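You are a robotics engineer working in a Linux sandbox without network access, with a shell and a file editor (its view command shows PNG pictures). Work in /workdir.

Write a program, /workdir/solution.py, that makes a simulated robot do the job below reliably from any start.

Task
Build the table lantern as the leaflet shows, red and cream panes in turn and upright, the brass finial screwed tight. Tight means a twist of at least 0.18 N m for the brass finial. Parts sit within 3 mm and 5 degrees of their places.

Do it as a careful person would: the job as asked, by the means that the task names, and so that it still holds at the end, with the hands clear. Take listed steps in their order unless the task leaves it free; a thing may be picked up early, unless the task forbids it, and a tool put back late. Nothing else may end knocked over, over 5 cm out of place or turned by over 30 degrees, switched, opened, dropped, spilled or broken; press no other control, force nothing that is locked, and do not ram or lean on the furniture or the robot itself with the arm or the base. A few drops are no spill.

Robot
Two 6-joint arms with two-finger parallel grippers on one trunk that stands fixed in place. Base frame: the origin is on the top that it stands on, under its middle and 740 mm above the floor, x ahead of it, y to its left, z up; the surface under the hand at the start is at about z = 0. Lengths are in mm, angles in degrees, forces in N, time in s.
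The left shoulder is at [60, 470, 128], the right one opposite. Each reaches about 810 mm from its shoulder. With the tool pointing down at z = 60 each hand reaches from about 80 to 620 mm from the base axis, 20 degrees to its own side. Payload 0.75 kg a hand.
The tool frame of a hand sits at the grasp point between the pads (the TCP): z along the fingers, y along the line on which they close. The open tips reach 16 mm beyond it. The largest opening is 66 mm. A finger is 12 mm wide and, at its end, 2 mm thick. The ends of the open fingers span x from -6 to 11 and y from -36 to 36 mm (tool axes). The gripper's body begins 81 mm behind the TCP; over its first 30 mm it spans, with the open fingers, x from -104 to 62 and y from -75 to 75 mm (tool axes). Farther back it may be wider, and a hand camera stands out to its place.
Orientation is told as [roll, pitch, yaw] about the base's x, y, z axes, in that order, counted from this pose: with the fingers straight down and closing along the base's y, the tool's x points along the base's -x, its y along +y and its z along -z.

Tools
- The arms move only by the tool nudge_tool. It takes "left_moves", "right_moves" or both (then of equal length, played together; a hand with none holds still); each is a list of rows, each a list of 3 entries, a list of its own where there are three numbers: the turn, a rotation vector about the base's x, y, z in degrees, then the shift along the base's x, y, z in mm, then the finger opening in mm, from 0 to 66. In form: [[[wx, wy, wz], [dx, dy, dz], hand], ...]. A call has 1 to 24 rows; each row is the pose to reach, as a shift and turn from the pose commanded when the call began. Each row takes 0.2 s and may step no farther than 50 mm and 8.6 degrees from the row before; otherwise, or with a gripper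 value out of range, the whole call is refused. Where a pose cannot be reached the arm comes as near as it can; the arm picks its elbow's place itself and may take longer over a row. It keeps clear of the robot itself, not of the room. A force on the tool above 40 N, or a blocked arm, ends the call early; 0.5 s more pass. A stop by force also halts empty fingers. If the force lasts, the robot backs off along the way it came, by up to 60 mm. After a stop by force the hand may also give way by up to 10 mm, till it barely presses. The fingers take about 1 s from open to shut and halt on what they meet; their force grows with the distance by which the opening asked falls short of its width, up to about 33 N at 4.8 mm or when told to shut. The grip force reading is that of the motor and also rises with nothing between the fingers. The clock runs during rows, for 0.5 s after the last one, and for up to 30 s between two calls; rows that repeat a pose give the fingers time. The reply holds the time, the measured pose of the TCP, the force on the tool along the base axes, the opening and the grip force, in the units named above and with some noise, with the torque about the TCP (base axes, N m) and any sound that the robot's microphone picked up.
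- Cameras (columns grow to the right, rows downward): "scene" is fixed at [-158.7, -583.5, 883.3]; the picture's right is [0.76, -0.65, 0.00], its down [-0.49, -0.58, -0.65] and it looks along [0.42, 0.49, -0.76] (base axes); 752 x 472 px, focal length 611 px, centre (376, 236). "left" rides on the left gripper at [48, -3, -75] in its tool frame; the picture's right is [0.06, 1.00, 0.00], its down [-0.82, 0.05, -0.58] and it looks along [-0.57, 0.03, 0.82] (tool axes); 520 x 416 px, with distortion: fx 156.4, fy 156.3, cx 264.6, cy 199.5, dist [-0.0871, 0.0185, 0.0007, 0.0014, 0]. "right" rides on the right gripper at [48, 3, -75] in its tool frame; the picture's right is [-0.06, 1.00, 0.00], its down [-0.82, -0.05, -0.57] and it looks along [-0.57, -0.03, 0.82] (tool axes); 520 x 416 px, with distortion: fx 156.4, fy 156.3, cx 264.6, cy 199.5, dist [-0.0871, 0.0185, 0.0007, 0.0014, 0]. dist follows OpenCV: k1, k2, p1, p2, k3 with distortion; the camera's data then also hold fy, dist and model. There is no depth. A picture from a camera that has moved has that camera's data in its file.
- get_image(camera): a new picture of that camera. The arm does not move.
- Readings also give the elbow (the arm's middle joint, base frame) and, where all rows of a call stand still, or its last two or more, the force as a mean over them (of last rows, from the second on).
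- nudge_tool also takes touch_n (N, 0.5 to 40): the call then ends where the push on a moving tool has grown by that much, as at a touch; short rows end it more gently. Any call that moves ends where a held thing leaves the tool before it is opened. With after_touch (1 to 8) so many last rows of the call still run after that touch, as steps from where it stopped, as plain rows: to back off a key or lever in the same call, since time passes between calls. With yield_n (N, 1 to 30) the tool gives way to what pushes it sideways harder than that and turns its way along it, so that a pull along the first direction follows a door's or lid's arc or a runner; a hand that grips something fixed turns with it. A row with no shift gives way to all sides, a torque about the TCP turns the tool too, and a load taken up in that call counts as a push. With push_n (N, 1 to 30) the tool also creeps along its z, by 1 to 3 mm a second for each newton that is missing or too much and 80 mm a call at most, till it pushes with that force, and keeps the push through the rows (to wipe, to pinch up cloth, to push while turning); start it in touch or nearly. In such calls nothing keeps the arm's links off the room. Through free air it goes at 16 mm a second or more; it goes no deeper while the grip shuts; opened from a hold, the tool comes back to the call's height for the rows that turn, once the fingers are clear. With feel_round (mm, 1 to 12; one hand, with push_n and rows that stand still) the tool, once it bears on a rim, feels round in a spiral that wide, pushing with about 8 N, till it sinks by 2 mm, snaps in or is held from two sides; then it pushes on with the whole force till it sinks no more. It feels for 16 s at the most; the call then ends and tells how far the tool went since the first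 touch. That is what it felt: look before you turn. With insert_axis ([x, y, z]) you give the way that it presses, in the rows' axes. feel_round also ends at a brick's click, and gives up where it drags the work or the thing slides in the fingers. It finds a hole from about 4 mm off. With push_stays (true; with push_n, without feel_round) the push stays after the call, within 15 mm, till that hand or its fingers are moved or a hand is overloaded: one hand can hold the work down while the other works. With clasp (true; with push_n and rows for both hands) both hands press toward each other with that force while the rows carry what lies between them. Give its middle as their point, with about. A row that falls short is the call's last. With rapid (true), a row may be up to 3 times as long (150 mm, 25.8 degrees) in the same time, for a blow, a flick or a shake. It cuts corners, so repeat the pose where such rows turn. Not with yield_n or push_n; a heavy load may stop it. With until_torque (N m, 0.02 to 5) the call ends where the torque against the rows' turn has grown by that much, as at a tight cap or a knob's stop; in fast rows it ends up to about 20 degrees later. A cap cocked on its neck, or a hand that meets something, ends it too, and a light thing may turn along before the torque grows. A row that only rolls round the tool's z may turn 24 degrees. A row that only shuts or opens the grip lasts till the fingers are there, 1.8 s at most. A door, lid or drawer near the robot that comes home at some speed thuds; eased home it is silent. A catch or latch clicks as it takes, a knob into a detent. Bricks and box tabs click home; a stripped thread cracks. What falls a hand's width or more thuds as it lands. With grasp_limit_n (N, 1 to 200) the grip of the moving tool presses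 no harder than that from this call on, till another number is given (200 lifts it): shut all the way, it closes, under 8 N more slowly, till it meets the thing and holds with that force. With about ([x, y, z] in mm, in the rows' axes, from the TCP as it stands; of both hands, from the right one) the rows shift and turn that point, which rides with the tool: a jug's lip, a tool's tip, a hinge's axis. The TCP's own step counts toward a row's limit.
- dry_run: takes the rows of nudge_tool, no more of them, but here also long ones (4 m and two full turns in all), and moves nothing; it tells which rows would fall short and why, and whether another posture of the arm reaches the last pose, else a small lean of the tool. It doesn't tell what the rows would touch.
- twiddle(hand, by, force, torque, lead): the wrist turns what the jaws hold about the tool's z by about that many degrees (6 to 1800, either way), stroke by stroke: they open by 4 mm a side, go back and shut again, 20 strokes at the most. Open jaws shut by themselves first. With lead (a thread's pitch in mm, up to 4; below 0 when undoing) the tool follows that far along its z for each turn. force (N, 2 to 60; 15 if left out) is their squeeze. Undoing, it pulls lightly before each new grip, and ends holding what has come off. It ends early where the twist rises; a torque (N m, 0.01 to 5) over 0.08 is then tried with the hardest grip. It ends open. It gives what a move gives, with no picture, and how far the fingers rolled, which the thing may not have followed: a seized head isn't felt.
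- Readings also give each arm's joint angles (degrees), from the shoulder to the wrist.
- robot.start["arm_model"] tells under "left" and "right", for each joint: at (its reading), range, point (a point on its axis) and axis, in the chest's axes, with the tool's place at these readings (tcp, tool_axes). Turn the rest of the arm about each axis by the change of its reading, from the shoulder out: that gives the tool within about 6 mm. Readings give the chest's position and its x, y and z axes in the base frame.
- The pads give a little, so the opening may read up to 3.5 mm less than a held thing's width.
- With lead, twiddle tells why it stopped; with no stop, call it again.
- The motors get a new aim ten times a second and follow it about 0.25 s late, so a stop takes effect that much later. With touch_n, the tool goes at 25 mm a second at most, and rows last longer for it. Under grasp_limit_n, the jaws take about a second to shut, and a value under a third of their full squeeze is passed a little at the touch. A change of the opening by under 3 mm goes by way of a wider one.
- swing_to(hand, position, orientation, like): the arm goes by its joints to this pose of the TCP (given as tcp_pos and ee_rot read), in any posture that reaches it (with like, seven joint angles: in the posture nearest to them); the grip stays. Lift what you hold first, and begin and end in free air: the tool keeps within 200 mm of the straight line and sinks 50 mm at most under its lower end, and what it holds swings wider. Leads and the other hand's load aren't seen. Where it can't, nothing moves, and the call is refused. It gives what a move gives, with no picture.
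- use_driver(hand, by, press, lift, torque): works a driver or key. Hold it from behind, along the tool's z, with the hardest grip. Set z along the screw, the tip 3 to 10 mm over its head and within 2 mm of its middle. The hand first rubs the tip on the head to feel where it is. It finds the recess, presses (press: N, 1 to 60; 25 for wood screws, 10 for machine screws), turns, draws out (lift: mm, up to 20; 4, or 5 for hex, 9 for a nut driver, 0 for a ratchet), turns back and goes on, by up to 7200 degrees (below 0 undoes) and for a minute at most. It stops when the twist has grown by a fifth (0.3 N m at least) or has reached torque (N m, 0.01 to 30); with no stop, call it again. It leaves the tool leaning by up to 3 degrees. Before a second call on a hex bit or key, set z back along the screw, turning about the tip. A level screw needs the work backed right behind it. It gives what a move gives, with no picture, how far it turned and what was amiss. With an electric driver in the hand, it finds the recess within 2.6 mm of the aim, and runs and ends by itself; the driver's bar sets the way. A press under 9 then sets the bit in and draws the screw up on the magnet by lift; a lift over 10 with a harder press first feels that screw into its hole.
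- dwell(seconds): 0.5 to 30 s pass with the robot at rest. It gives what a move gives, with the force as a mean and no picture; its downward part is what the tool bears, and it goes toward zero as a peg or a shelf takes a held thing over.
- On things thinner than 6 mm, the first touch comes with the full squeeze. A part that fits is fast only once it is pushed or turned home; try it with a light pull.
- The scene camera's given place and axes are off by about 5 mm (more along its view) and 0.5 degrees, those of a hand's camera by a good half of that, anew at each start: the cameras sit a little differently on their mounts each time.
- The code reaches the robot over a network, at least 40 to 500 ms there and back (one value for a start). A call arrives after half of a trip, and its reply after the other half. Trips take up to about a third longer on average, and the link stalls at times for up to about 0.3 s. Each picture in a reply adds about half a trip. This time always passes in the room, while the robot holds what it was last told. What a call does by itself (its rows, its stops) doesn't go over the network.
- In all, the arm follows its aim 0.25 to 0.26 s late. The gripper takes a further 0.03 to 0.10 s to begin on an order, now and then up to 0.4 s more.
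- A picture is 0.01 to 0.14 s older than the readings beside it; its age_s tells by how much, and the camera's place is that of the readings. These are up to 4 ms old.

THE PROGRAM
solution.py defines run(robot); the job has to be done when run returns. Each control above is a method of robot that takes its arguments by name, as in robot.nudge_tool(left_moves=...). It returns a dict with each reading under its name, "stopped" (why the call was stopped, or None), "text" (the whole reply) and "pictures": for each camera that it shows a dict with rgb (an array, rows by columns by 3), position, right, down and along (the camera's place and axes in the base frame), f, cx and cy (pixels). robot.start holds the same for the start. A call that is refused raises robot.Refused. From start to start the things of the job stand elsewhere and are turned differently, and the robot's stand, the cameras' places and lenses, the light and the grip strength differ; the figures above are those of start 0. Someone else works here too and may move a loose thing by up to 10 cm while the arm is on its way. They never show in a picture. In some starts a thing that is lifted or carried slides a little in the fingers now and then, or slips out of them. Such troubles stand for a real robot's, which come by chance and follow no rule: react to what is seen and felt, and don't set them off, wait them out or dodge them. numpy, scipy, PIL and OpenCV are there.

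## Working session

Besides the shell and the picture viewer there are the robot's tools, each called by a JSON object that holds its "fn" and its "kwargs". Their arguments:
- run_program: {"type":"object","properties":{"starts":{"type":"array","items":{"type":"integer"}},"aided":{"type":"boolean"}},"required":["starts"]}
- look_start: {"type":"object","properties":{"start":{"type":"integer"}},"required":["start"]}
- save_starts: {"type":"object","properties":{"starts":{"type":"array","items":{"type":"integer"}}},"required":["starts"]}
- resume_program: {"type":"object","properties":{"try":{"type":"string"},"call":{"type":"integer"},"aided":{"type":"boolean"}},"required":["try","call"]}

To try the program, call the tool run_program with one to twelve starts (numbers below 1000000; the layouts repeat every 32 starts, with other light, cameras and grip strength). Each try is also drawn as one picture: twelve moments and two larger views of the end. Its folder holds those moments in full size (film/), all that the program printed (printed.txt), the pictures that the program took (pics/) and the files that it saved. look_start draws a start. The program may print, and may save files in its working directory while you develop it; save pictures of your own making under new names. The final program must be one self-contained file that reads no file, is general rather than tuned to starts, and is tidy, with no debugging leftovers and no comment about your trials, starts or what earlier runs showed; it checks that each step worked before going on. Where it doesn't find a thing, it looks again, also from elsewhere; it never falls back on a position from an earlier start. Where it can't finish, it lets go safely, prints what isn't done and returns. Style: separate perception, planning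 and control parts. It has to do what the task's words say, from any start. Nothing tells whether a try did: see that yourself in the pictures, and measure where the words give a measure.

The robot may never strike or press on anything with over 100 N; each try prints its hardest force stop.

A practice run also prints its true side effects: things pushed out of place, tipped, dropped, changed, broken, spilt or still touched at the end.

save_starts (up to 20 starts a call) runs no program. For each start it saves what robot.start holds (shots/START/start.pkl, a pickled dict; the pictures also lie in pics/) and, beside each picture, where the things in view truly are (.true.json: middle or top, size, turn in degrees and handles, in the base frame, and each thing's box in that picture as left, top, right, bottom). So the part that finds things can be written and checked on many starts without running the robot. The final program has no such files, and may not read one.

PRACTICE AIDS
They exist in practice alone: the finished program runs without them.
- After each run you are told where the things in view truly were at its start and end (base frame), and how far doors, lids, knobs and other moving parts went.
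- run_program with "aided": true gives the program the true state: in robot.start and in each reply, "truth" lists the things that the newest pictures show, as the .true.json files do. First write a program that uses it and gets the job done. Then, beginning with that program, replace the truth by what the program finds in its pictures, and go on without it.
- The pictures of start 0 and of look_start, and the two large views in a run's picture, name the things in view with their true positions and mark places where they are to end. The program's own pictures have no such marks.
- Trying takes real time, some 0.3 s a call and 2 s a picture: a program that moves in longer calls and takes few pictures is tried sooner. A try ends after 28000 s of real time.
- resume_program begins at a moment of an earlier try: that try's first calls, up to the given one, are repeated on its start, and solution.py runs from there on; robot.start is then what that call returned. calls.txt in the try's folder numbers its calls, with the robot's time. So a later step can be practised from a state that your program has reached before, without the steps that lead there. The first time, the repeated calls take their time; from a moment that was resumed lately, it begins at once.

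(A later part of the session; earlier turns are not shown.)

```bash
cd /workdir && cat src/35_calibration.py src/45_bench.py src/50_plan.py
```

```text
# ======================================================================================
# Perception: where a hand and its camera truly are
# ======================================================================================

class Calibration:
    """Corrects one arm's readings. Its errors are six joint offsets and a small step at the tool."""

    SPREAD = np.array([0.8, 0.8, 0.8, 2, 2, 3.5, 0.25, 0.25, 0.25, 0.8, 0.6, 1.2])
    MOUNT_SPREAD = np.array([0.3, 0.3, 0.3, 3, 3, 3])
    SIGHTING_NOISE = np.diag([0.12, 0.12, 0.12, 0.25, 0.25, 0.25]) ** 2

    def __init__(self, chain, view, rigging, width):
        self.chain, self.errors, self.sightings = chain, np.zeros(12), {}
        fingers = fingers_shape(width)
        starts = np.c_[np.zeros((9, 3)), np.vstack([np.zeros(3), 3 * np.eye(3), -3 * np.eye(3), 7 * Z, -7 * Z])]
        fits = [Fit(view, lambda x: [(fingers, inverse(nudged(rigging, x)))], self.MOUNT_SPREAD, start,
                    reaches=(14, 10, 6, 3, 2)) for start in starts]
        self.mount = nudged(rigging, max(fits, key=lambda fit: fit.quality).x)

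    def tool(self, joints, errors=None):
        errors = self.errors if errors is None else errors
        return self.chain.forward(joints + errors[:6]) @ pose(errors[9:], errors[6:9])

    def camera(self, joints):
        return self.tool(joints) @ self.mount

    def joints(self, tool):
        return self.chain.solve(tool @ inverse(pose(self.errors[9:], self.errors[6:9]))) - self.errors[:6]

    def mask_fingers(self, view, width):
        covered = np.zeros(view.clear.shape, np.uint8)
        for side in (1, -1):
            front, tip, back = view.project(carry(inverse(self.mount), finger_edges(width, side)[:3]))
            knuckle = front[0] + 0.2 * (front[1] - front[0])
            border = view.centre[0] + side * 400
            corners = [front[0], *tip, *back, (back[1][0], 600), (border, 600), (border, knuckle[1]), knuckle]
            cv2.fillPoly(covered, [np.rint(corners).astype(np.int32)], 1)
        view.clear &= cv2.dilate(covered, np.ones((7, 7))) == 0

    def learn(self, key, joints, seen, covariance):
        """Takes in a sighting, in the camera's frame, of a thing that stands level on the table.

        Sightings with the same key show one thing that has not moved between them.
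        """
        weight = np.linalg.inv(np.linalg.cholesky(covariance + self.SIGHTING_NOISE))
        self.sightings.setdefault(key, []).append((joints, self.mount @ seen, weight))
        for _ in range(2):
            information, pull = np.diag(self.SPREAD ** -2), -self.errors * self.SPREAD ** -2
            for group in self.sightings.values():
                slopes, gaps = self._equations(group)
                information, pull = information + slopes.T @ slopes, pull - slopes.T @ gaps
            self.errors = self.errors + np.linalg.solve(information, pull)

    def _equations(self, group):
        """Linear equations for the errors, with the thing's own unknown place taken out."""
        frames = [self.tool(joints) @ seen for joints, seen, _ in group]
        place = level(frames[-1][:3, 3] * (1, 1, 0), yaw_of(frames[-1]))
        rows = []
        for frame, (joints, seen, weight) in zip(frames, group):
            slopes = [step_between(np.eye(4), inverse(frame) @ self.tool(joints, self.errors + 0.1 * e) @ seen) / 0.1
                      for e in np.eye(12)]
            gap = step_between(np.eye(4), inverse(place) @ frame)
            rows.append(weight @ np.column_stack([*slopes, gap, np.eye(6)[:, 2:5]]))
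        rows, trust = np.array(rows), np.ones(len(rows))
        for _ in range(2):
            own, free = np.split((rows * trust[:, None, None]).reshape(-1, 16), [13], axis=1)
            own = own - free @ np.linalg.lstsq(free, own, rcond=None)[0]
            slopes, gaps = own[:, :12], own[:, 12]
            rest = gaps - slopes @ np.linalg.solve(slopes.T @ slopes + np.diag(self.SPREAD ** -2), slopes.T @ gaps)
            trust = (1 + (rest.reshape(-1, 6) ** 2).sum(1) / 15) ** -0.5
        return slopes, gaps
# ======================================================================================
# Perception: keeping track of the things
# ======================================================================================

STANDING_SPREAD = np.array([0.3, 0.3, 3, 4, 4, 0.8])
MEMBER_SPREAD = np.array([1, 1, 1, 1, 1, 0.6])
HELD_SPREAD = np.array([0.6, 1.5, 1.0, 1.0, 0.4, 1.2])
PLAIN = 0.3  # The least quality of a fit that counts as seeing the thing.


class Bench:
    """All the things of the job, and where they were last seen."""

    def __init__(self, start):
        self.things = []
        self.far_limit = 600.0
        self.mast = [(Shape().drum(55, 0, 65).drum(35, 0, 110).drum(25, 0, 600), np.eye(4))]

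    def all(self, kind):
        return [thing for thing in self.things if thing.kind is kind]

    def one(self, kind):
        return next(iter(self.all(kind)), None)

    def held_by(self, holder):
        return [thing for thing in self.things if thing.holder is holder]

    def loose(self):
        return self.held_by(None)

    def bodies(self, *without):
        return [(thing.kind.shape, thing.frame) for thing in self.things if thing not in without]

    def obstacles(self, *without):
        """The bodies, the camera's mast and whatever stands behind the things."""
        backdrop = Shape().prism(rectangle(200, 2000, 600) + 100 * X, -100)
        return [*self.bodies(*without), *self.mast, (backdrop, pose(self.far_limit * X, 15 * Y))]

    def track(self, view, thing, span=8):
        """Follows a thing that stands on the table, or in a rack, from where it was; tells if it is seen there."""
        root = thing.holder or thing
        members = self.held_by(root) if root.kind.seats else []
        group = [(root.kind.shape, np.eye(4))] + [(member.kind.shape, member.seat) for member in members]
        spread = STANDING_SPREAD * (1, 1, 0.01 if root.kind.period == ROUND else 1, 1, 1, 1)
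        fit = seek(view, group, [upright(root.frame)], spread, span, self.bodies(root, *members))
        dbg('track', root.kind.name, fit.quality, len(fit.support), step_between(root.frame, fit.frame)); keep(view, fit)  #DBG
        if fit.quality < PLAIN:
            return False
        root.seat = fit.frame
        if thing in members:
            fit = fit_group(view, [(thing.kind.shape, np.eye(4))], thing.frame, MEMBER_SPREAD, self.bodies(thing))
            dbg('track', thing.kind.name, fit.quality, len(fit.support), fit.x); keep(view, fit)  #DBG
            if fit.quality < PLAIN:
                return False
            thing.seat = inverse(root.frame) @ fit.frame
        return True

    def track_held(self, view, thing):
        """Measures how a thing sits in the fingers; tells if it is seen there."""
        pad = thing.holder.frame @ level(thing.kind.pad)
        group = [(thing.kind.shape, inverse(pad) @ thing.frame)]
        fits = [fit_group(view, group, raised(pad, -slip), HELD_SPREAD, self.bodies(thing), (3, 2, 1.5))
                for slip in (0, 3, 6, 10)]
        fit = max(fits, key=lambda fit: fit.quality + 0.04 * (fit is fits[0]))
        dbg('held', thing.kind.name, fit.quality, len(fit.support), step_between(np.eye(4), inverse(pad) @ fit.frame)); keep(view, fit)  #DBG
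        if fit.quality < PLAIN:
            return False
        thing.seat = inverse(thing.holder.frame) @ fit.frame @ group[0][1]
        return True
# ======================================================================================
# Planning
# ======================================================================================

class Trouble(Exception):
    """A step cannot be planned, or has not gone as planned."""


TILTS = (0, 10, 20, 30, 40, -15, -30)
JOINT_MARGINS = np.array([(10, -10), (6, -6), (30, -8), (95, -95), (120, -4), (8, -8)])
TRAVEL_MARGIN = 14.0
UNWORKABLE = 100.0


class Room:
    """The solids that a hand has to keep clear of."""

    def __init__(self, bodies):
        self.solids = np.concatenate([shape.solids * (1, 1, 1, -1) @ inverse(frame) for shape, frame in bodies])

    def clearance(self, tool, skin, table=True):
        """The least gap, up to 30 mm, between the solids and points (x, y, z, room needed) of the tool."""
        points = np.c_[carry(tool, skin[:, :3]), np.ones(len(skin))]
        middle, half = (points.max(0) + points.min(0)) / 2, np.ptp(points, axis=0) / 2
        near = self.solids[(self.solids @ middle - np.abs(self.solids) @ half).max(1) < 40]
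        gaps = (near @ points.T).max(1).min(0, initial=40)
        return min(float(((np.minimum(gaps, points[:, 2]) if table else gaps) - skin[:, 3]).min()), 30.0)


def strain(arm, tool):
    """What a pose costs the arm: more near full stretch and at the end of the wrist's roll."""
    joints = arm.calibration.joints(tool)
    low, high = (arm.chain.limits + JOINT_MARGINS).T
    if (joints < low).any() or (joints > high).any():
        return UNWORKABLE
    return max(0.0, 55 - joints[2]) / 15 + (joints[5] / 150) ** 2


def within_reach(arm, tool):
    """The pose, with the fingers leaning outward as far as the arm needs them to."""
    axis = unit(np.cross(tool[:3, 3] - arm.chain.shoulder, Z))
    for lean in range(0, 62, 2):
        leaning = nudged(tool, np.r_[lean * axis, 0, 0, 0])
        joints = arm.calibration.joints(leaning)
        if joints[2] > 27 and joints[4] < arm.chain.limits[4, 1] - 2.5:
            return leaning
    raise Trouble(f"a place is beyond the {arm.hand} arm's reach")


def way(arm, start, end, shares):
    """Poses on the straight line between two, turning the way that the joints can go."""
    first, last = arm.calibration.joints(start), arm.calibration.joints(end)
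    for share in shares:
        between = arm.calibration.tool(first + share * (last - first))
        between[:3, 3] = start[:3, 3] + share * (end[:3, 3] - start[:3, 3])
        yield within_reach(arm, between)


def way_length(arm, start, end):
    turn = np.abs(arm.calibration.joints(end) - arm.calibration.joints(start)).max()
    return max(norm(end[:3, 3] - start[:3, 3]), 4 * turn)


def plan_route(arm, goal, skin, room):
    """Poses that lead up, across and down to the goal: as low as is clear, and straight across if possible."""
    start = arm.tool
    hub = arm.chain.shoulder * (1, 0.55, 0) + 200 * X
    roll = (arm.joints[5] + arm.calibration.joints(within_reach(arm, goal))[5]) / 2
    detour = pointing(hub, heading(hub - arm.chain.shoulder) + roll)
    lowest, routes = max(start[2, 3], goal[2, 3]), []
    for corners in ([start, goal], [start, detour, goal]):
        for height in np.arange(lowest, max(lowest, 285) + 1, 15):
            try:
                across = [within_reach(arm, raised(corner, height - corner[2, 3])) for corner in corners]
                gap = min(room.clearance(tool, skin) for a, b in zip(across, across[1:])
                          for tool in way(arm, a, b, np.linspace(0, 1, 2 + int(way_length(arm, a, b) / 20))))
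            except Trouble:
                break
            if gap >= TRAVEL_MARGIN:
                return [*across, goal]
            routes.append((gap, [*across, goal]))
    gap, route = max(routes, key=lambda entry: entry[0], default=(-1, None))
    if gap < 0:
        raise Trouble(f"the {arm.hand} hand has no clear way")
    return route


@functools.cache
def grasps(kind):
    """The ways to hold a thing, as (cost, tool pose in its frame)."""
    yaws = {BASE: (0, 20, 40), CROWN: (0, 20, 40), ROOF: (0, 12, -12)}.get(kind, (0,))
    return [((tilt / 20) ** 2 + (tilt < 0), pointing(kind.grip_height * Z, yaw, tilt) @ level(-np.array(kind.pad)))
            for tilt in TILTS for yaw in yaws]


class Access:
    """For each arm and grasp, the cheapest of the turns that leave a thing at this frame looking the same."""

    def __init__(self, arms, kind, frame, room):
        skin = hand_skin(kind.opening)
        skin = skin[skin[:, 2] < kind.pad[2] - 8]
        turns = np.arange(0, 360, kind.period)
        costs = np.full((len(arms), len(grasps(kind)), len(turns)), UNWORKABLE)
        for a, g, t in np.ndindex(costs.shape):
            tool = frame @ level(yaw=turns[t]) @ grasps(kind)[g][1]
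            cost = strain(arms[a], raised(tool, 20))
            if cost < UNWORKABLE:
                gap = room.clearance(tool, skin)
                if gap > 0:
                    costs[a, g, t] = cost + 12 / (gap + 3) + grasps(kind)[g][0] / 2
        self.costs, self.turns = costs.min(2), turns[costs.argmin(2)]


@dataclass
class Transfer:
    """Which arm takes a thing, by what grasp, and how the thing is turned at its new place."""

    cost: float
    arm: object
    grasp: np.ndarray
    turn: np.ndarray


def plan_transfer(arms, kind, source, target, upright_only=False):
    """The best Transfer between two Accesses."""
    costs = (source.costs + target.costs)[:, :1 if upright_only else None]
    best = np.unravel_index(costs.argmin(), costs.shape)
    return Transfer(costs[best], arms[best[0]], level(yaw=source.turns[best]) @ grasps(kind)[best[1]][1],
                    level(yaw=target.turns[best] - source.turns[best]))


def reach_cost(chain, points, height, along=None):
    """A rough cost of working at many points. The tool may tilt outward, or only along a given direction."""
    offset, rise = (points - chain.shoulder)[..., :2], height - chain.shoulder[2]
    distance = norm(offset, axis=-1)
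    lever = distance if along is None else np.abs((offset * along[..., :2]).sum(-1))
    costs = []
    for stretch in (0, 0.5, 1):
        span = (chain.upper + chain.fore) * (0.925 + 0.05 * stretch)
        excess = (distance ** 2 + rise ** 2 + chain.hand ** 2 - span ** 2) / (2 * chain.hand)
        tilt = np.degrees(np.arctan2(lever, -rise) - np.arccos(np.clip(excess / np.hypot(lever, rise), -1, 1)))
        costs.append(stretch + np.where(excess < -rise, 0, np.where(tilt < 40, (tilt / 20) ** 2, 10)))
    return np.min(costs, 0)


def footprint_gaps(points, thing):
    """The distances on the table from many points to a thing."""
    planes = thing.kind.shape.solids[0]
    sides = planes[planes[:, 2] == 0]
    return (carry(inverse(upright(thing.frame)), points) @ sides[:, :3].T - sides[:, 3]).max(-1)


def table_grid(step):
    return np.array([(x, y, 0.0) for x in range(40, 460, step) for y in range(-400, 401, step)])


def plan_site(arms, bench):
    """Where to stand the base so that the arms reach all its holes and slots with the parts that go there."""
    base, rest = bench.one(BASE), [thing for thing in bench.loose() if thing.kind is not BASE]
    points = table_grid(10)
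    points = points[(norm(points, axis=1) > 185) & (points[:, 0] < base.frame[0, 3] + 30) & (abs(points[:, 1]) < 220)]
    sites = np.array([upright(base.frame)] + [level(point, yaw) for point in points for yaw in range(0, 60, 10)])
    centres = sites[:, :3, 3]

    def carrying(thing, seat, along=False):
        frames, height = sites @ seat, thing.kind.grip_height + 30
        return np.min([np.maximum(
            reach_cost(arm.chain, thing.frame[:3, 3], height, thing.frame[:3, 0] if along else None),
            reach_cost(arm.chain, frames[:, :3, 3], seat[2, 3] + height, frames[:, :3, 0] if along else None))
            for arm in arms], 0)

    cost = 1.0 * (np.arange(len(sites)) > 0) + norm(centres - centres[0], axis=1) / 300
    cost += np.clip(215 - norm(centres, axis=1), 0, None) / 30
    cost += sum(carrying(bench.one(POST), seat) for seat in SEATS[POST]) / 2
    cost += sum(carrying(bench.one(kind), SEATS[kind][0]) for kind in (CROWN, ROOF))
    cost += 3 * np.min([reach_cost(arm.chain, centres, SEATS[FINIAL][0][2, 3] + 40) for arm in arms], 0)
    panes = [[[carrying(pane, seat, True) for seat in SEATS[PANE]] for pane in bench.all(PANE) if pane.colour == colour]
             for colour in PANE_COLOURS]
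    cost += np.min([sum(np.min([sum(pane[slot] for pane, slot in zip(alike, slots))
                                for slots in itertools.permutations(range((first + index) % 2, 6, 2))], 0)
                        for index, alike in enumerate(panes)) for first in (0, 1)], 0)
    for thing in rest:
        gaps = footprint_gaps(centres, thing) - BASE.radius
        if thing.kind in SMALL:
            cost += 1.5 * (gaps < SMALL[thing.kind])
        else:
            cost[1:] += UNWORKABLE * (gaps[1:] < 10) + np.clip(25 - gaps[1:], 0, None) / 30
    return sites[cost.argmin()]


def plan_spots(arms, bench, thing, site, count=6):
    """Free places on the table to stand a small thing on, well away from the lantern's site; the best first."""
    points = table_grid(20)
    gaps = np.min([footprint_gaps(points, other) for other in bench.loose() if other is not thing], 0)
    gaps = np.min([gaps, norm(points, axis=1) - 110, norm(points - site[:3, 3], axis=1) - 150,
                   bench.far_limit - 50 - points[:, 0],
                   *(norm((points - arm.chain.shoulder)[:, :2], axis=1) - 170 for arm in arms)], 0)
    reach = np.array([reach_cost(arm.chain, points, 60) for arm in arms])
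    fetch, deliver = (np.array([[reach_cost(arm.chain, frame[:3, 3], height)] for arm in arms])
                      for frame, height in ((thing.frame, 60), (site, SEATS[thing.kind][0][2, 3] + 40)))
    cost = np.maximum(reach, fetch).min(0) + 3 * np.maximum(reach, deliver).min(0)
    cost += 60 / np.clip(gaps - thing.kind.radius, 0.1, 70) + norm(points - thing.frame[:3, 3], axis=1) / 800
    spots = []
    for index in np.argsort(cost):
        if gaps[index] > thing.kind.radius + 15 and all(norm(points[index] - spot[:3, 3]) > 50 for spot in spots):
            spots.append(level(points[index]))
            if len(spots) == count:
                break
    return spots
```

```bash
cd /workdir && cat src/60_arm.py src/70_hands.py src/80_job.py
```

```text
# ======================================================================================
# Control: one arm
# ======================================================================================

class Arm:
    """Moves a hand to true poses. The joints are soft: each command allows for their sag and their friction."""

    SHOULDER = 1
    SOFTNESS = np.array([0.04, 0.038, 0.018, 0.05, 0.05, 0.0])  # Degrees for 1 N on a lever of 1 mm a degree.
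    UNBORNE_WEIGHT = 4.2  # What the motors leave of the arm's own weight, in N at the gripper.
    FRICTION = np.array([0.14, 0.13, 0.12, 0.14, 0.24, 0.18])  # How far a joint trails, in degrees, without sag.
    CREEP = np.array([0.27, 0.03, 0.17, 0.31, 0.33, 0.25])  # The share of a smaller drive that a joint creeps by.

    def __init__(self, robot, hand):
        self.robot, self.hand = robot, hand
        self.chain = Chain(robot.start, hand)
        self.side = np.sign(self.chain.shoulder[1])
        self._read(robot.start)
        self.aim, self.opening, self.load = self.reading, WIDE_OPEN, 0.0
        view = View(robot.start["pictures"][hand])
        self.rigging, self.rigging_steps = inverse(self.reading) @ view.pose, []
        self.calibration = Calibration(self.chain, view, self.rigging, self.width)

    @property
    def tool(self):
        return self.calibration.tool(self.joints)

    frame = tool

    def _read(self, reply):
        roll, pitch, yaw = reply[self.hand + "_ee_rot"]
        turned = pose(turn=pitch * Y) @ pose(turn=roll * X) @ FINGERS_DOWN
        self.reading = level(reply[self.hand + "_tcp_pos"], yaw) @ turned
        self.joints = self.chain.solve(self.reading)
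        self.width, self.reply = reply[self.hand + "_width"], reply

    def _check(self, reply, aim):
        self._read(reply)
        self.aim = aim
        if reply["stopped"] or "out of reach" in reply["text"]:
            self.aim = self.reading
            raise Trouble(f"the {self.hand} arm stopped short: {reply['stopped'] or 'out of reach'}")

    def reset_aim(self):
        """Rows count from the commanded pose, which no reading tells; a swing on the spot sets it."""
        position, yaw = self.reading[:3, 3] + 10 * Z, yaw_of(self.reading @ FINGERS_DOWN)
        reply = self.robot.swing_to(hand=self.hand, position=position.tolist(), orientation=[0, 0, yaw])
        self._check(reply, pointing(position, yaw))

    def look(self):
        view = View(self.robot.get_image(camera=self.hand)["pictures"][self.hand])
        self.rigging_steps.append(step_between(self.rigging, inverse(self.reading) @ view.pose))
        self.joints = self.chain.solve(view.pose @ inverse(nudged(self.rigging, np.median(self.rigging_steps, 0))))
        self.calibration.mask_fingers(view, self.width)
        view.pose = self.calibration.camera(self.joints)
        note_view(view)  #DBG
        return view

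    def _send(self, commands, **options):
        """Plays joint commands as rows."""
        poses = [self.aim]
        for command in commands:
            start, step = poses[-1], step_between(poses[-1], self.chain.forward(command))
            count = int(max(norm(step[:3]) / 8.4, norm(step[3:]) / 48)) + 1
            poses += [nudged(start, step * (k + 1) / count) for k in range(count)]
        for chunk in np.array_split(poses[1:], (len(poses) + 22) // 24):
            steps = [step_between(self.aim, target) for target in chunk]
            rows = [[step[:3].tolist(), step[3:].tolist(), float(self.opening)] for step in steps]
            self._check(self.robot.nudge_tool(**{self.hand + "_moves": rows}, **options), chunk[-1])

    def _balance(self, joints):
        """The command under which the joints rest at these angles, and how much more it takes to move them."""
        sag = -self.UNBORNE_WEIGHT * self.SOFTNESS * self.chain.slopes(joints, -100 * Z)[5]
        burden = -self.load * self.SOFTNESS * self.chain.slopes(joints, 20 * Z)[5] if self.load else 0
        return joints - sag - burden, self.FRICTION + 0.76 * np.abs(sag + 0.2 * burden)

    def _route(self, targets, pace):
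        """Joint angles row by row, with the tool going straight from pose to pose and slowing at each."""
        route, here = [self.joints], self.tool
        for index, target in enumerate(within_reach(self, target) for target in targets):
            length = way_length(self, here, target)
            if length < 1.5 and index + 1 < len(targets):
                continue
            rows = int(length / pace) + 1
            shares = np.arange(1, rows + 1) / rows
            if length / rows > 5:
                shares = np.r_[shares[:-1], 1 - np.array([0.45, 0.15, 0]) / rows]
            route += [self.calibration.joints(tool) for tool in way(self, here, target, shares)]
            here = target
        return route

    def move(self, *targets, pace=30.0):
        """Goes through the poses, at pace mm a row."""
        route = self._route(targets, pace)
        lead, commands = np.zeros(6), []
        for before, joints in zip(route, route[1:]):
            lead = np.clip(lead + (joints - before) / 0.15, -1, 1)
            rest, friction = self._balance(joints)
            commands.append(rest + lead * friction)
        self._send([*commands, commands[-1], commands[-1], rest])

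    def _inch(self, step):
        """Turns the joints by a small step; the smallest are crept, with a drive below the friction."""
        rest, friction = self._balance(self.joints)
        drive = np.sign(step) * np.minimum(np.abs(step) / self.CREEP, np.abs(step) + friction)
        self._send([rest + share * drive for share in (0.7, 1, 1, 1, 1)] + [rest + step])

    def settle(self, target, point, tolerance, hover=0.0):
        """Brings a point of the tool to its place, or so far above it that the shoulder alone can dip it there."""
        goal = self.calibration.joints(target)
        slopes = self.chain.slopes(goal, point)
        rise = slopes[5, self.SHOULDER]
        goal[self.SHOULDER] += hover / rise
        across = slopes - np.outer(slopes[:, self.SHOULDER] / rise, slopes[5])
        for _ in range(7):
            step = goal - self.joints
            error, height = across @ step, slopes[5] @ step
            dbg('  settle', error[:5], height)  #DBG
            if norm(error[:3]) < 0.3 + tolerance / 2 and norm(error[3:]) < 3:
                if norm(error[3:]) < tolerance and abs(height) < 1.3:
                    return
                step[:5] = np.linalg.solve(across.T @ across + np.eye(6), across.T @ error)[:5]
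                step[self.SHOULDER] = (height - slopes[5] @ step) / rise * (abs(height) > 1.0)
            self._inch(step)

    def dip(self, depth, point):
        """Lowers a point of the tool with the shoulder alone, while friction holds the other joints still."""
        rest, friction = self._balance(self.joints)
        step = -depth / self.chain.slopes(self.joints, point)[5, self.SHOULDER] * np.eye(6)[self.SHOULDER]
        shares = (0.25, 0.5, 0.75, 1, 1, 1)
        self._send([rest + np.sign(step) * friction + share * step for share in shares] + [rest + step])

    def relax(self):
        """Stops pushing against whatever the hand touches."""
        self._send([self._balance(self.joints)[0]])

    def grip(self, opening):
        self.opening = opening
        self._send([self.chain.solve(self.aim)])

    def twiddle(self, **options):
        self._read(self.robot.twiddle(hand=self.hand, **options))
        self.aim, self.opening = self.reading, min(self.width, WIDE_OPEN)
        return self.reply
# ======================================================================================
# Control: taking and placing
# ======================================================================================

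# How far above its seat a part first meets what guides it there.
ENTRY = {CANDLE: 8, SHADE: 8, POST: SOCKET, PANE: SOCKET, CROWN: 9.5, ROOF: 10, FINIAL: 10}


class Hands:
    """Both arms. One works at a time, while the other waits at its own side."""

    def __init__(self, robot, bench):
        self.bench = bench
        self.arms = [Arm(robot, hand) for hand in ("left", "right")]
        self.parked = set()

    def _go(self, arm, goal):
        held = self.bench.held_by(arm)
        skins = [np.c_[carry(thing.seat, thing.kind.shape.skin), np.zeros(len(thing.kind.shape.skin))] for thing in held]
        skin = np.vstack([hand_skin(round(max(arm.width, arm.opening))), *skins])
        arm.move(*plan_route(arm, goal, skin, Room(self.bench.obstacles(*held))))
        dbg('went', arm.hand, goal[:3, 3], step_between(goal, arm.tool), arm.sag)  #DBG

    def park(self, arm):
        if arm not in self.parked:
            self._go(arm, pointing(arm.chain.shoulder * (1, 0.95, 0) + (240, 0, 240), 0))
            self.parked.add(arm)

    def travel(self, arm, goal):
        for other in self.arms:
            if other is not arm:
                self.park(other)
        self.parked.discard(arm)
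        self._go(arm, goal)

    def _see(self, arm, thing):
        if not self.bench.track(arm.look(), thing):
            raise Trouble(f"the {thing.kind.name} is not where it was")

    def _watch(self, arm, thing, holder=None):
        view = arm.look()
        if arm.width < thing.kind.grip_width - 3.6 or not self.bench.track_held(view, thing):
            raise Trouble(f"the {thing.kind.name} is no longer in the fingers")
        if holder and not self.bench.track(view, holder):
            dbg('base unseen')  #DBG

    def take(self, thing, transfer):
        arm, kind = transfer.arm, thing.kind

        def above(height):
            return raised(thing.frame @ transfer.grasp, height)

        clear = kind.height - kind.grip_height + 25
        arm.opening = kind.opening
        self.travel(arm, above(clear))
        self._see(arm, thing)
        arm.move(above(clear - 5), above(4 if kind.pad[2] > 8 else 0), pace=12)
        self._see(arm, thing)
        arm.settle(above(0), kind.pad, 0.5)
        dbg('grasp', step_between(above(0), arm.tool))  #DBG
        arm.grip(0)
        dbg('width', arm.width, step_between(above(0), arm.tool))  #DBG
        thing.holder, thing.seat = arm, inverse(transfer.grasp)
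        arm.load = kind.weight
        arm.move(raised(arm.tool, 30), pace=6, free=False)
        self._watch(arm, thing)

    def _let_go(self, arm, thing, holder, seat):
        arm.load = 0.0
        arm.relax()
        arm.grip(thing.kind.opening)
        thing.holder, thing.seat = holder, seat
        arm.move(raised(arm.tool, thing.kind.height - thing.kind.grip_height + 25), pace=12, free=False)

    def stand(self, thing, spot):
        arm = thing.holder
        self.travel(arm, raised(spot, 20) @ inverse(thing.seat))
        self._watch(arm, thing)
        arm.move(raised(spot, 5) @ inverse(thing.seat), pace=6)
        arm.move(raised(spot, -2) @ inverse(thing.seat), pace=3, free=False)
        dbg('stood', step_between(spot, thing.frame))  #DBG
        self._let_go(arm, thing, None, upright(thing.frame))
        self._see(arm, thing)

    def fit(self, thing, base, seat):
        arm, kind, entry = thing.holder, thing.kind, ENTRY[thing.kind]

        def above(height, aside=0.0):
            return base.frame @ seat @ level((0, aside, height)) @ inverse(thing.seat)

        def offset():
            return step_between(np.eye(4), inverse(base.frame @ seat) @ thing.frame)

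        clear, aside = {SHADE: 72, ROOF: 65}.get(kind, entry + 18), 0.0
        if kind is PANE:
            aside = min((18, -22), key=lambda aside: strain(arm, above(clear + 30, aside)) + 0.3 * (aside > 0))
        self.travel(arm, above(clear, aside))
        self._watch(arm, thing, base)
        arm.move(above(clear - 3, aside), *([above(entry + 7)] if aside else []), above(entry + 4), pace=8)
        self._watch(arm, thing, base)
        arm.settle(above(entry + 2), thing.seat[:3, 3], 0.3)
        dbg('hover', offset())  #DBG
        self._watch(arm, thing, base)
        arm.settle(above(entry + 2), thing.seat[:3, 3], 0.3)
        dbg('hover', offset())  #DBG
        arm.move(above(entry - 4), pace=2, free=False)
        dbg('probe', offset(), arm.reply[arm.hand + '_ft_force'])  #DBG
        if offset()[5] > entry - 2:
            self._watch(arm, thing, base)
            r = arm.robot.nudge_tool(**{arm.hand + '_moves': [[[0, 0, 0], [0, 0, 0], 0]] * 3}, push_n=4, feel_round=3, insert_axis=[0, 0, -1])
            arm._read(r); arm.aim = arm.reading
            dbg('feel', offset(), r['text'][:400])  #DBG
        arm.move(above(-3), pace=3, free=False)
        dbg('down', offset(), arm.reply[arm.hand + '_ft_force'])  #DBG
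        arm.press(6)
        dbg('press', offset(), arm.reply[arm.hand + '_ft_force'])  #DBG
        self._watch(arm, thing, base)
        dbg('SEATED', kind.name, offset())  #DBG
        if kind is FINIAL:
            arm.relax()
            r = arm.robot.twiddle(hand=arm.hand, by=1800, lead=2, torque=0.25)
            arm._read(r); arm.aim = arm.reading
            dbg('twiddle', offset(), r['text'])  #DBG
        self._let_go(arm, thing, base, seat)
        arm.look()
# ======================================================================================
# The job
# ======================================================================================

class Job:
    def __init__(self, robot):
        self.bench = Bench(robot.start)
        self.hands = Hands(robot, self.bench)
        self.arms = self.hands.arms

    def _access(self, kind, frame, *without):
        return Access(self.arms, kind, frame, Room(self.bench.obstacles(*without)))

    def _transfer(self, thing, source, target, upright_only=False):
        ends = [self._access(thing.kind, frame, thing) for frame in (source, target)]
        return plan_transfer(self.arms, thing.kind, *ends, upright_only)

    def shift(self, thing, spots):
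        for spot in spots:
            transfer = self._transfer(thing, thing.frame, spot)
            if transfer.cost < UNWORKABLE:
                dbg('SHIFT', thing.kind.name, spot[:2, 3], transfer.arm.hand, transfer.cost, 180 - tilt_of(transfer.grasp))  #DBG
                self.hands.take(thing, transfer)
                return self.hands.stand(thing, spot @ transfer.turn)
        raise Trouble(f"no hand can move the {thing.kind.name}")

    def set_out(self):
        base, site = self.bench.one(BASE), plan_site(self.arms, self.bench)
        moving = norm(step_between(upright(base.frame), site)) > 0.1
        for kind, needed in SMALL.items():
            thing = self.bench.one(kind)
            if footprint_gaps(site[:3, 3], thing) - BASE.radius < needed and (moving or kind is FINIAL):
                self.shift(thing, plan_spots(self.arms, self.bench, thing, site))
        if moving:
            self.shift(base, [site])

    def _choose(self, kind):
        """The next part of a kind, its seat and its Transfer, such that the rest of them can follow."""
        base = self.bench.one(BASE)
        fitted = [thing for thing in self.bench.all(kind) if thing.holder is base]
        waiting = [thing for thing in self.bench.all(kind) if thing.holder is not base]
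        taken = {int(np.argmin([norm((seat - thing.seat)[:, 3]) for seat in SEATS[kind]])): thing for thing in fitted}
        free = [index for index in range(len(SEATS[kind])) if index not in taken]
        sources = [self._access(kind, thing.frame, thing) for thing in waiting]
        targets = {index: self._access(kind, base.frame @ SEATS[kind][index]) for index in free}
        transfers = {(thing, index): plan_transfer(self.arms, kind, source, targets[index], kind is FINIAL)
                     for thing, source in zip(waiting, sources) for index in free}

        def in_turn(pairs):
            pairs = [*pairs, *((thing, index) for index, thing in taken.items())]
            return kind is not PANE or len({(PANE_COLOURS.index(thing.colour) + index) % 2 for thing, index in pairs}) == 1

        pairings = filter(in_turn, (list(zip(waiting, order)) for order in itertools.permutations(free, len(waiting))))
        pairs = min(pairings, key=lambda pairs: sum(transfers[pair].cost for pair in pairs))
        thing, index = min(pairs, key=lambda pair: transfers[pair].cost)
        return thing, SEATS[kind][index], transfers[thing, index]

    def add(self, kind):
        base = self.bench.one(BASE)
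        thing, seat, transfer = self._choose(kind)
        if transfer.cost >= UNWORKABLE and kind in SMALL:
            self.shift(thing, plan_spots(self.arms, self.bench, thing, base.frame))
            thing, seat, transfer = self._choose(kind)
        dbg('ADD', kind.name, thing.frame[:2, 3], (base.frame @ seat)[:2, 3], transfer.arm.hand, transfer.cost, 180 - tilt_of(transfer.grasp))  #DBG
        if transfer.cost >= UNWORKABLE:
            raise Trouble(f"no hand can bring the {kind.name} to its place")
        self.hands.take(thing, transfer)
        self.hands.fit(thing, base, seat @ transfer.turn)


ORDER = [CANDLE, SHADE, *[POST] * 6, *[PANE] * 6, CROWN, ROOF, FINIAL]
```

```bash
cd /workdir && cat dev/harness.py dev/ex11.py dev/build.py dev/lib.py dev/show.py dev/simplan.py
```

```text
import pickle as _pk, time as _t, builtins as _b, traceback as _tb, os as _os
np.set_printoptions(precision=2,suppress=True,linewidth=200)
class Logger:
    n=0;out=None
    def __init__(s,robot):
        s.r=robot;s.start=robot.start;s.Refused=robot.Refused;s.f=open('log.pkl','wb');Logger.out=open('out.txt','w');s.put('start',{},robot.start);s.t=0;Logger.me=s
    def put(s,name,k,r):
        r=dict(r);r['pictures']={c:{a:b for a,b in p.items() if a!='rgb'} for c,p in (r.get('pictures') or {}).items()}
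        _pk.dump((name,k,r),s.f);s.f.flush()
    def __getattr__(s,name):
        def f(**k):
            r=getattr(s.r,name)(**k);Logger.n+=1;Logger.last=r;s.put(name,k,r);s.t=r.get('time_s',s.t)
            if r.get('stopped'): dbg('STOPPED',r['stopped'])
            for l in r['text'].split('\n'):
                if any(w in l.lower() for w in('sound','heard','microphone','short','reach')) : dbg('TEXT',l[:250])
            return r
        return f
def dbg(*a):
    a=[round(float(x),2) if isinstance(x,(float,np.floating)) else x for x in a]
    _b.print(f'#{Logger.n} t{getattr(getattr(Logger,"me",None),"t",0):.0f}',*a,file=Logger.out,flush=True)
class Replay:
    class Refused(Exception): pass
    class End(BaseException): pass
    def __init__(s,run,stop=1e9):
        s.d=f'/workdir/runs/{run}';s.L=[];s.stop=stop;s.t=0;Logger.me=s;Logger.n=0
        with open(s.d+'/log.pkl','rb') as f:
            while True:
                try: s.L.append(_pk.load(f))
                except EOFError: break
        fs=sorted({int(f.split('_')[0]) for f in _os.listdir(s.d+'/pics') if f.endswith('.png')});s.no=dict(zip([i for i,l in enumerate(s.L) if l[2]['pictures']],fs))
        s.start=s.get(0)
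    def get(s,i):
        r=dict(s.L[i][2]);r['pictures']={c:{**p,'rgb':cv2.imread(f'{s.d}/pics/{s.no[i]:03d}_{c}.png')[...,::-1]} for c,p in r['pictures'].items()};return r
    def __getattr__(s,name):
        def f(**k):
            Logger.n+=1
            if Logger.n>=len(s.L) or Logger.n>s.stop or s.L[Logger.n][0]!=name: raise Replay.End(Logger.n,name)
            r=s.get(Logger.n);s.t=r.get('time_s',s.t);return r
        return f
KEPT=[]
def keep(view,fit):
    if Logger.out is not None and isinstance(Logger.me,Logger):
        with open('fits.pkl','ab') as f: _pk.dump((Logger.n,fit.edges.pixels.astype('f4'),fit.support.astype('f4')),f)
def fill(bench,lay,finial,base=None):
    T=lambda n:[level((*t['centre'][:2],t['foot_top_z'][0]),t['yaw']) for t in lay['things'] if n in t['name']]
    B=bench.things;B.append(Thing(BASE,level((*lay['base'],0),30) if base is None else base))
    for k,n in((CANDLE,'candle'),(SHADE,'shade'),(CROWN,'crown'),(ROOF,'roof')): B.append(Thing(k,T(n)[0]))
    B.append(Thing(FINIAL,level((*finial,0))))
    for rk,k,n in((POST_RACK,POST,'post'),(PANE_RACK,PANE,'pane')):
        P=T(n);l=carry(inverse(P[0]),[p[:3,3] for p in P]);r=Thing(rk,upright(P[0]@level((l.min(0)+l.max(0))/2)));B.append(r)
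        for s in rk.seats:
            t=Thing(k,s,r);B.append(t)
            if k is PANE: t.colour='red' if min(norm((t.frame-p)[:2,3]) for p in T('red'))<9 else 'cream'
    bench.far_limit=max(t.frame[0,3] for t in B)+70
def _names(): return {k:v for k,v in globals().items() if isinstance(v,(Kind,type)) and not k.startswith('_')}
def checkpoint(job,step):
    ids={id(v):k for k,v in _names().items()}
    class P(_pk.Pickler):
        def persistent_id(s,o): return 'robot' if isinstance(o,(Logger,Replay)) else 'none' if isinstance(o,View) else ids.get(id(o))
    with open(f'ck{Logger.n}.pkl','wb') as f: P(f).dump((job,step,Logger.n))
    dbg('CHECKPOINT',step)
def restore(path,robot):
    class U(_pk.Unpickler):
        def persistent_load(s,k): return robot if k=='robot' else None if k=='none' else _names()[k]
    job,step,Logger.n=U(open(path,'rb')).load();return job,step
SHOTS=[]
def shot(a,name,W):
    v=a.look();SHOTS.append((name,Logger.n,a.hand,v.pose,v.clear,W,a.tool));_pk.dump(SHOTS,open('shots.pkl','wb'));return v
def main(robot):
    if 'arm_model' not in robot.start or robot.start['time_s']>1:
        job,step=restore(open('/workdir/dev/resume.txt').read().strip(),robot)
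    else:
        job=Job(robot);step=0
        c=[t for t in robot.start['truth'] if t['name']=='green roof'][0]['centre']
        lay=[l for l in _pk.load(open('/workdir/dev/lay.pkl','rb')).values() if any(t['centre']==c for t in l['things'])][0]
        fill(job.bench,lay,(0,0));base=job.bench.one(BASE);g=robot.r.get_image
        for a in job.arms[::-1]:
            W=base.frame;h=heading(W[:3,3]-a.chain.shoulder);c=W[:3,3]*(1,1,0)
            for dy,z,t in[(0,150,10),(-70,140,0),(70,140,0)]:
                job.hands.travel(a,pointing(c+polar(15,h+dy,z)-polar(15,h),h+dy,t));v=a.look()
                f=seek(v,[(BASE.shape,np.eye(4))],[W@level(yaw=y) for y in(-6,0,6)],(5,5,5,15,15,15),30);T=inverse(v.pose)@f.frame
                if f.quality>.5: a.calibration.learn(0,a.joints,T,f.covariance);W=upright(a.tool@a.calibration.mount@T)
                dbg('cal',f.quality,W[:3,3])
            a.W=W
            for x,yaw in((450,0),(260,0),(80,0)):
                job.hands.travel(a,pointing((x,a.chain.shoulder[1]*.48,220),yaw));shot(a,'survey',None)
                for t in Logger.last.get('truth',[]):
                    if 'finial' in t['name']: job.bench.one(FINIAL).seat=level((*t['centre'][:2],0));dbg('finial',t['centre'])
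        base.seat=W;job.hands.park(a);robot.get_image(camera='scene')
        A=np.array([s*np.cross(Z,a.W[:3,3]-a.chain.shoulder)[:2]*np.pi/180 for a,s in zip(job.arms,(1,-1))]).T
        x=np.linalg.solve(A.T@A+np.eye(2)*3,A.T@(job.arms[0].W-job.arms[1].W)[:2,3]);dbg('waists',x)
        checkpoint(job,0)
    for i in range(step,len(ORDER)+1):
        job.add(ORDER[i-1]) if i else job.set_out()
        checkpoint(job,i+1)
    for a in job.arms: job.hands.park(a)
def run(robot):
    robot=Logger(robot)
    try: main(robot)
    except Exception: dbg(_tb.format_exc());print('experiment ended early')
"""build.py [extra files]: solution.py = src + extras"""
import sys,glob
t='\n\n\n'.join(open(f).read().strip('\n') for f in sorted(glob.glob('/workdir/src/*.py'))+sys.argv[1:])+'\n'
compile(t,'solution.py','exec');open('/workdir/solution.py','w').write(t);print(len(t.splitlines()),'lines')
import os
os.environ['OPENBLAS_NUM_THREADS']='1'
import glob,pickle,sys,json,time
for _f in sorted(glob.glob('/workdir/src/*.py')): exec(compile(open(_f).read(),_f,'exec'))
sys.path.insert(0,'/workdir/dev')
from mont import mont
np.set_printoptions(precision=2,suppress=True,linewidth=200)
def draw(view,edges,support=None,scale=3,pad=25,full=False,gamma=0.75):
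    im=(255*(view.rgb/255)**gamma).astype('u1')[...,::-1]
    P=edges.pixels if hasattr(edges,'pixels') else edges
    if full or len(P)==0: lo=np.zeros(2,int);hi=np.array(im.shape[1::-1])
    else: lo=np.maximum(P.min(0)-pad,0).astype(int);hi=(P.max(0)+pad).astype(int)
    im=im[lo[1]:hi[1],lo[0]:hi[0]]
    if scale>20: scale=scale/max(im.shape[:2])
    im=cv2.resize(im,None,fx=scale,fy=scale,interpolation=cv2.INTER_CUBIC)
    for i,p in enumerate(P):
        c=(0,255,0) if support is None or support[i]>0.3 else (255,80,255)
        cv2.circle(im,tuple(np.rint(((p-lo+.5)*scale-.5)*16).astype(int)),16,c,-1,cv2.LINE_AA,4)
    return im
def read_pose(r,h):
    a=r[h+'_ee_rot'];return level(r[h+'_tcp_pos'],a[2])@pose(turn=(0,a[1],0))@pose(turn=(a[0],0,0))@FINGERS_DOWN
def expics(run):
    L=pickle.load(open(f'/workdir/runs/{run}/log.pkl','rb'));out=[]
    for n,a,r,c in L:
        if 'left_tcp_pos' in r: last=r
        if n=='get_image': out.append((a['camera'],r['pictures'][a['camera']],last))
    return out
def calib(make,p0,free,items,reach=(3,2,1.5,1.5),sp=3.):
    """items: [view,frame]; joint fit of geometry and poses"""
    p=dict(p0)
    for rc in reach:
        H=np.eye(len(free))/sp**2*0.1;g=np.zeros(len(free));sh=make(**p);alt=[make(**{**p,k:p[k]+.02}) for k in free]
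        for it in items:
            v,T=it[:2]
            f=Fit(v,lambda x:[(sh,T@pose(x[3:],x[:3]))],[10]*3+[20]*3,reaches=(rc,rc));it[1]=T=f.bodies[0][1]
            e=f.edges;gap,cl=e.search(rc);eye=inverse(T)[:3,3]
            if any(len(a.samples(eye))!=len(e.kept) for a in alt): continue
            A=np.column_stack([((v.project(carry(T,a.samples(eye)[e.kept,:3]))-e.pixels)*e.normals).sum(1)/.02 for a in alt])
            B=np.column_stack([e.moved([(sh,T@pose(x[3:],x[:3]))])/.02 for x in np.eye(6)*.02])
            w=np.sqrt(cl/(1+(gap/(rc/2))**2)**1.5);A=A*w[:,None];B=B*w[:,None];y=gap*w
            P=B@np.linalg.inv(B.T@B+np.eye(6)*1e-3)@B.T;A=A-P@A;H+=A.T@A;g+=A.T@y
        d=np.linalg.solve(H,g)
        for k,x in zip(free,d): p[k]+=x
    print({k:(round(float(p[k]),2),round(float(s),2)) for k,s in zip(free,np.sqrt(np.diag(np.linalg.inv(H))))})
    return p
exec(open('/workdir/dev/harness.py').read())
def shots(run,name=None):
    R=Replay(run);out=[]
    for n,i,h,P,clear,W,tool in pickle.load(open(R.d+'/shots.pkl','rb')):
        if name in(None,n):
            v=View(R.get(i)['pictures'][h]);v.pose=P;v.clear=clear;v.tool=tool;v.name=n;v.n=i;out.append((v,W))
    return out
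def crop(v,W,r,top,size=320,gamma=.7):
    P=v.project(carry(inverse(v.pose)@W,np.vstack([hexagon(r,top[0]),hexagon(r,top[1])])));c=(P.min(0)+P.max(0))/2;s=(P.max(0)-P.min(0)).max()+16
    k=size/s;return cv2.warpAffine((255*(v.rgb/255)**gamma).astype('u1')[...,::-1],np.array([[-k,0,size/2+k*c[0]],[0,-k,size/2+k*c[1]]]),(size,size),flags=cv2.INTER_CUBIC)
if os.path.exists('/workdir/v/a.png'): os.remove('/workdir/v/a.png')
def cr(R,n,x0,y0,x1,y1,h=520):
    p=next(iter(R.get(n)['pictures'].values()))['rgb'];im=(255*(p/255)**.7).astype('u1')[y0:y1,x0:x1,::-1];k=h/(y1-y0);return cv2.resize(im,None,fx=k,fy=k,interpolation=cv2.INTER_CUBIC)
def job_at(R,n=1e9):
    ks=sorted(int(f[2:-4]) for f in os.listdir(R.d) if f.startswith('ck'));k=max([k for k in ks if k<=n] or ks[:1]);return restore(f'{R.d}/ck{k}.pkl',None)[0]
def view_at(R,job,n):
    h,p=next(iter(R.get(n)['pictures'].items()));v=View(p);a=job.arms[h=='right']
    a._read(next(l[2] for l in R.L[n::-1] if 'left_width' in l[2]));return a._place(v)
"""show.py run n1 n2 ...: pictures with the fits made on them"""
from lib import *
run=sys.argv[1];R=Replay(run);F=[]
with open(R.d+'/fits.pkl','rb') as f:
    while True:
        try: F.append(pickle.load(f))
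        except EOFError: break
ims=[];ns=[a for a in sys.argv[2:] if a[0]!='-'];size=int(next((a[2:] for a in sys.argv if a[:2]=='-s'),620))
for a in ns:
    n=int(a.rstrip('rf'));p=next(iter(R.get(n)['pictures'].values()));v=View(p);fs=[f for f in F if f[0]==n]
    P=np.vstack([f[1] for f in fs]+[np.zeros((0,2))]);S=np.concatenate([f[2] for f in fs]+[[]])
    if 'r' in a and len(P): P=np.array([P.min(0),P.max(0)]);S=[0,0]
    im=draw(v,P,S,size,full='f' in a).copy();cv2.putText(im,a,(5,18),0,.6,(0,255,255),2);ims.append(im)
mont(ims,min(len(ims),1900//size),'v/a.png')
from lib import *
import lib
LAY=pickle.load(open('dev/lay.pkl','rb'));st=pickle.load(open('shots/0/start.pkl','rb'))
class R: start=st
out=[]
def d(*a):
    if a[0]=='ADD': out.append(f'{a[1][:2]}{a[4][0].upper()}{a[6]:.0f}'+(f'({a[5]:.0f})' if a[5]>5 else ''))
    if a[0]=='SHIFT': out.append(f'>{a[1][:2]}{a[3][0].upper()}{a[5]:.0f}{a[2].astype(int)}')
lib.dbg=d
def mv(s,*t,pace=30,free=True):
    r=np.array(s._route(t,pace));lo,hi=s.chain.limits.T
    if (r<lo).any() or (r>hi).any() or np.abs(np.diff(r,axis=0)).max()>20: out.append('LIMIT!')
    s.joints=r[-1];s.width=s.opening
Arm.move=mv;Arm.settle=lambda s,t,*a:mv(s,t);Arm.look=Arm.relax=lambda s:None;Arm.press=lambda s,f:None
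def gr(s,o,force=200): s.opening=s.width=o
Arm.grip=gr;Hands._see=Hands._watch=lambda *a:None
R.twiddle=lambda **k:(_ for _ in ()).throw(Trouble('ok'))
rng=np.random.default_rng(int(sys.argv[3]))
for s in range(int(sys.argv[1]),int(sys.argv[2])):
    t=time.time();j=Job(R);out.clear()
    while True:
        f=rng.uniform((-50,-330),(LAY[s]['base'][0]+230,540));j.bench.things=[];fill(j.bench,LAY[s],f)
        if min(footprint_gaps(np.r_[f,0],o) for o in j.bench.loose() if o.kind is not FINIAL)>28 and norm(f)>90 and min(norm(f-[60,y]) for y in(470,-470))>160: break
    try:
        j.set_out()
        for k in ORDER: j.add(k)
    except Trouble as e: out.append(str(e))
    print(s,f.astype(int),*out,f'{time.time()-t:.0f}s',flush=True)
```

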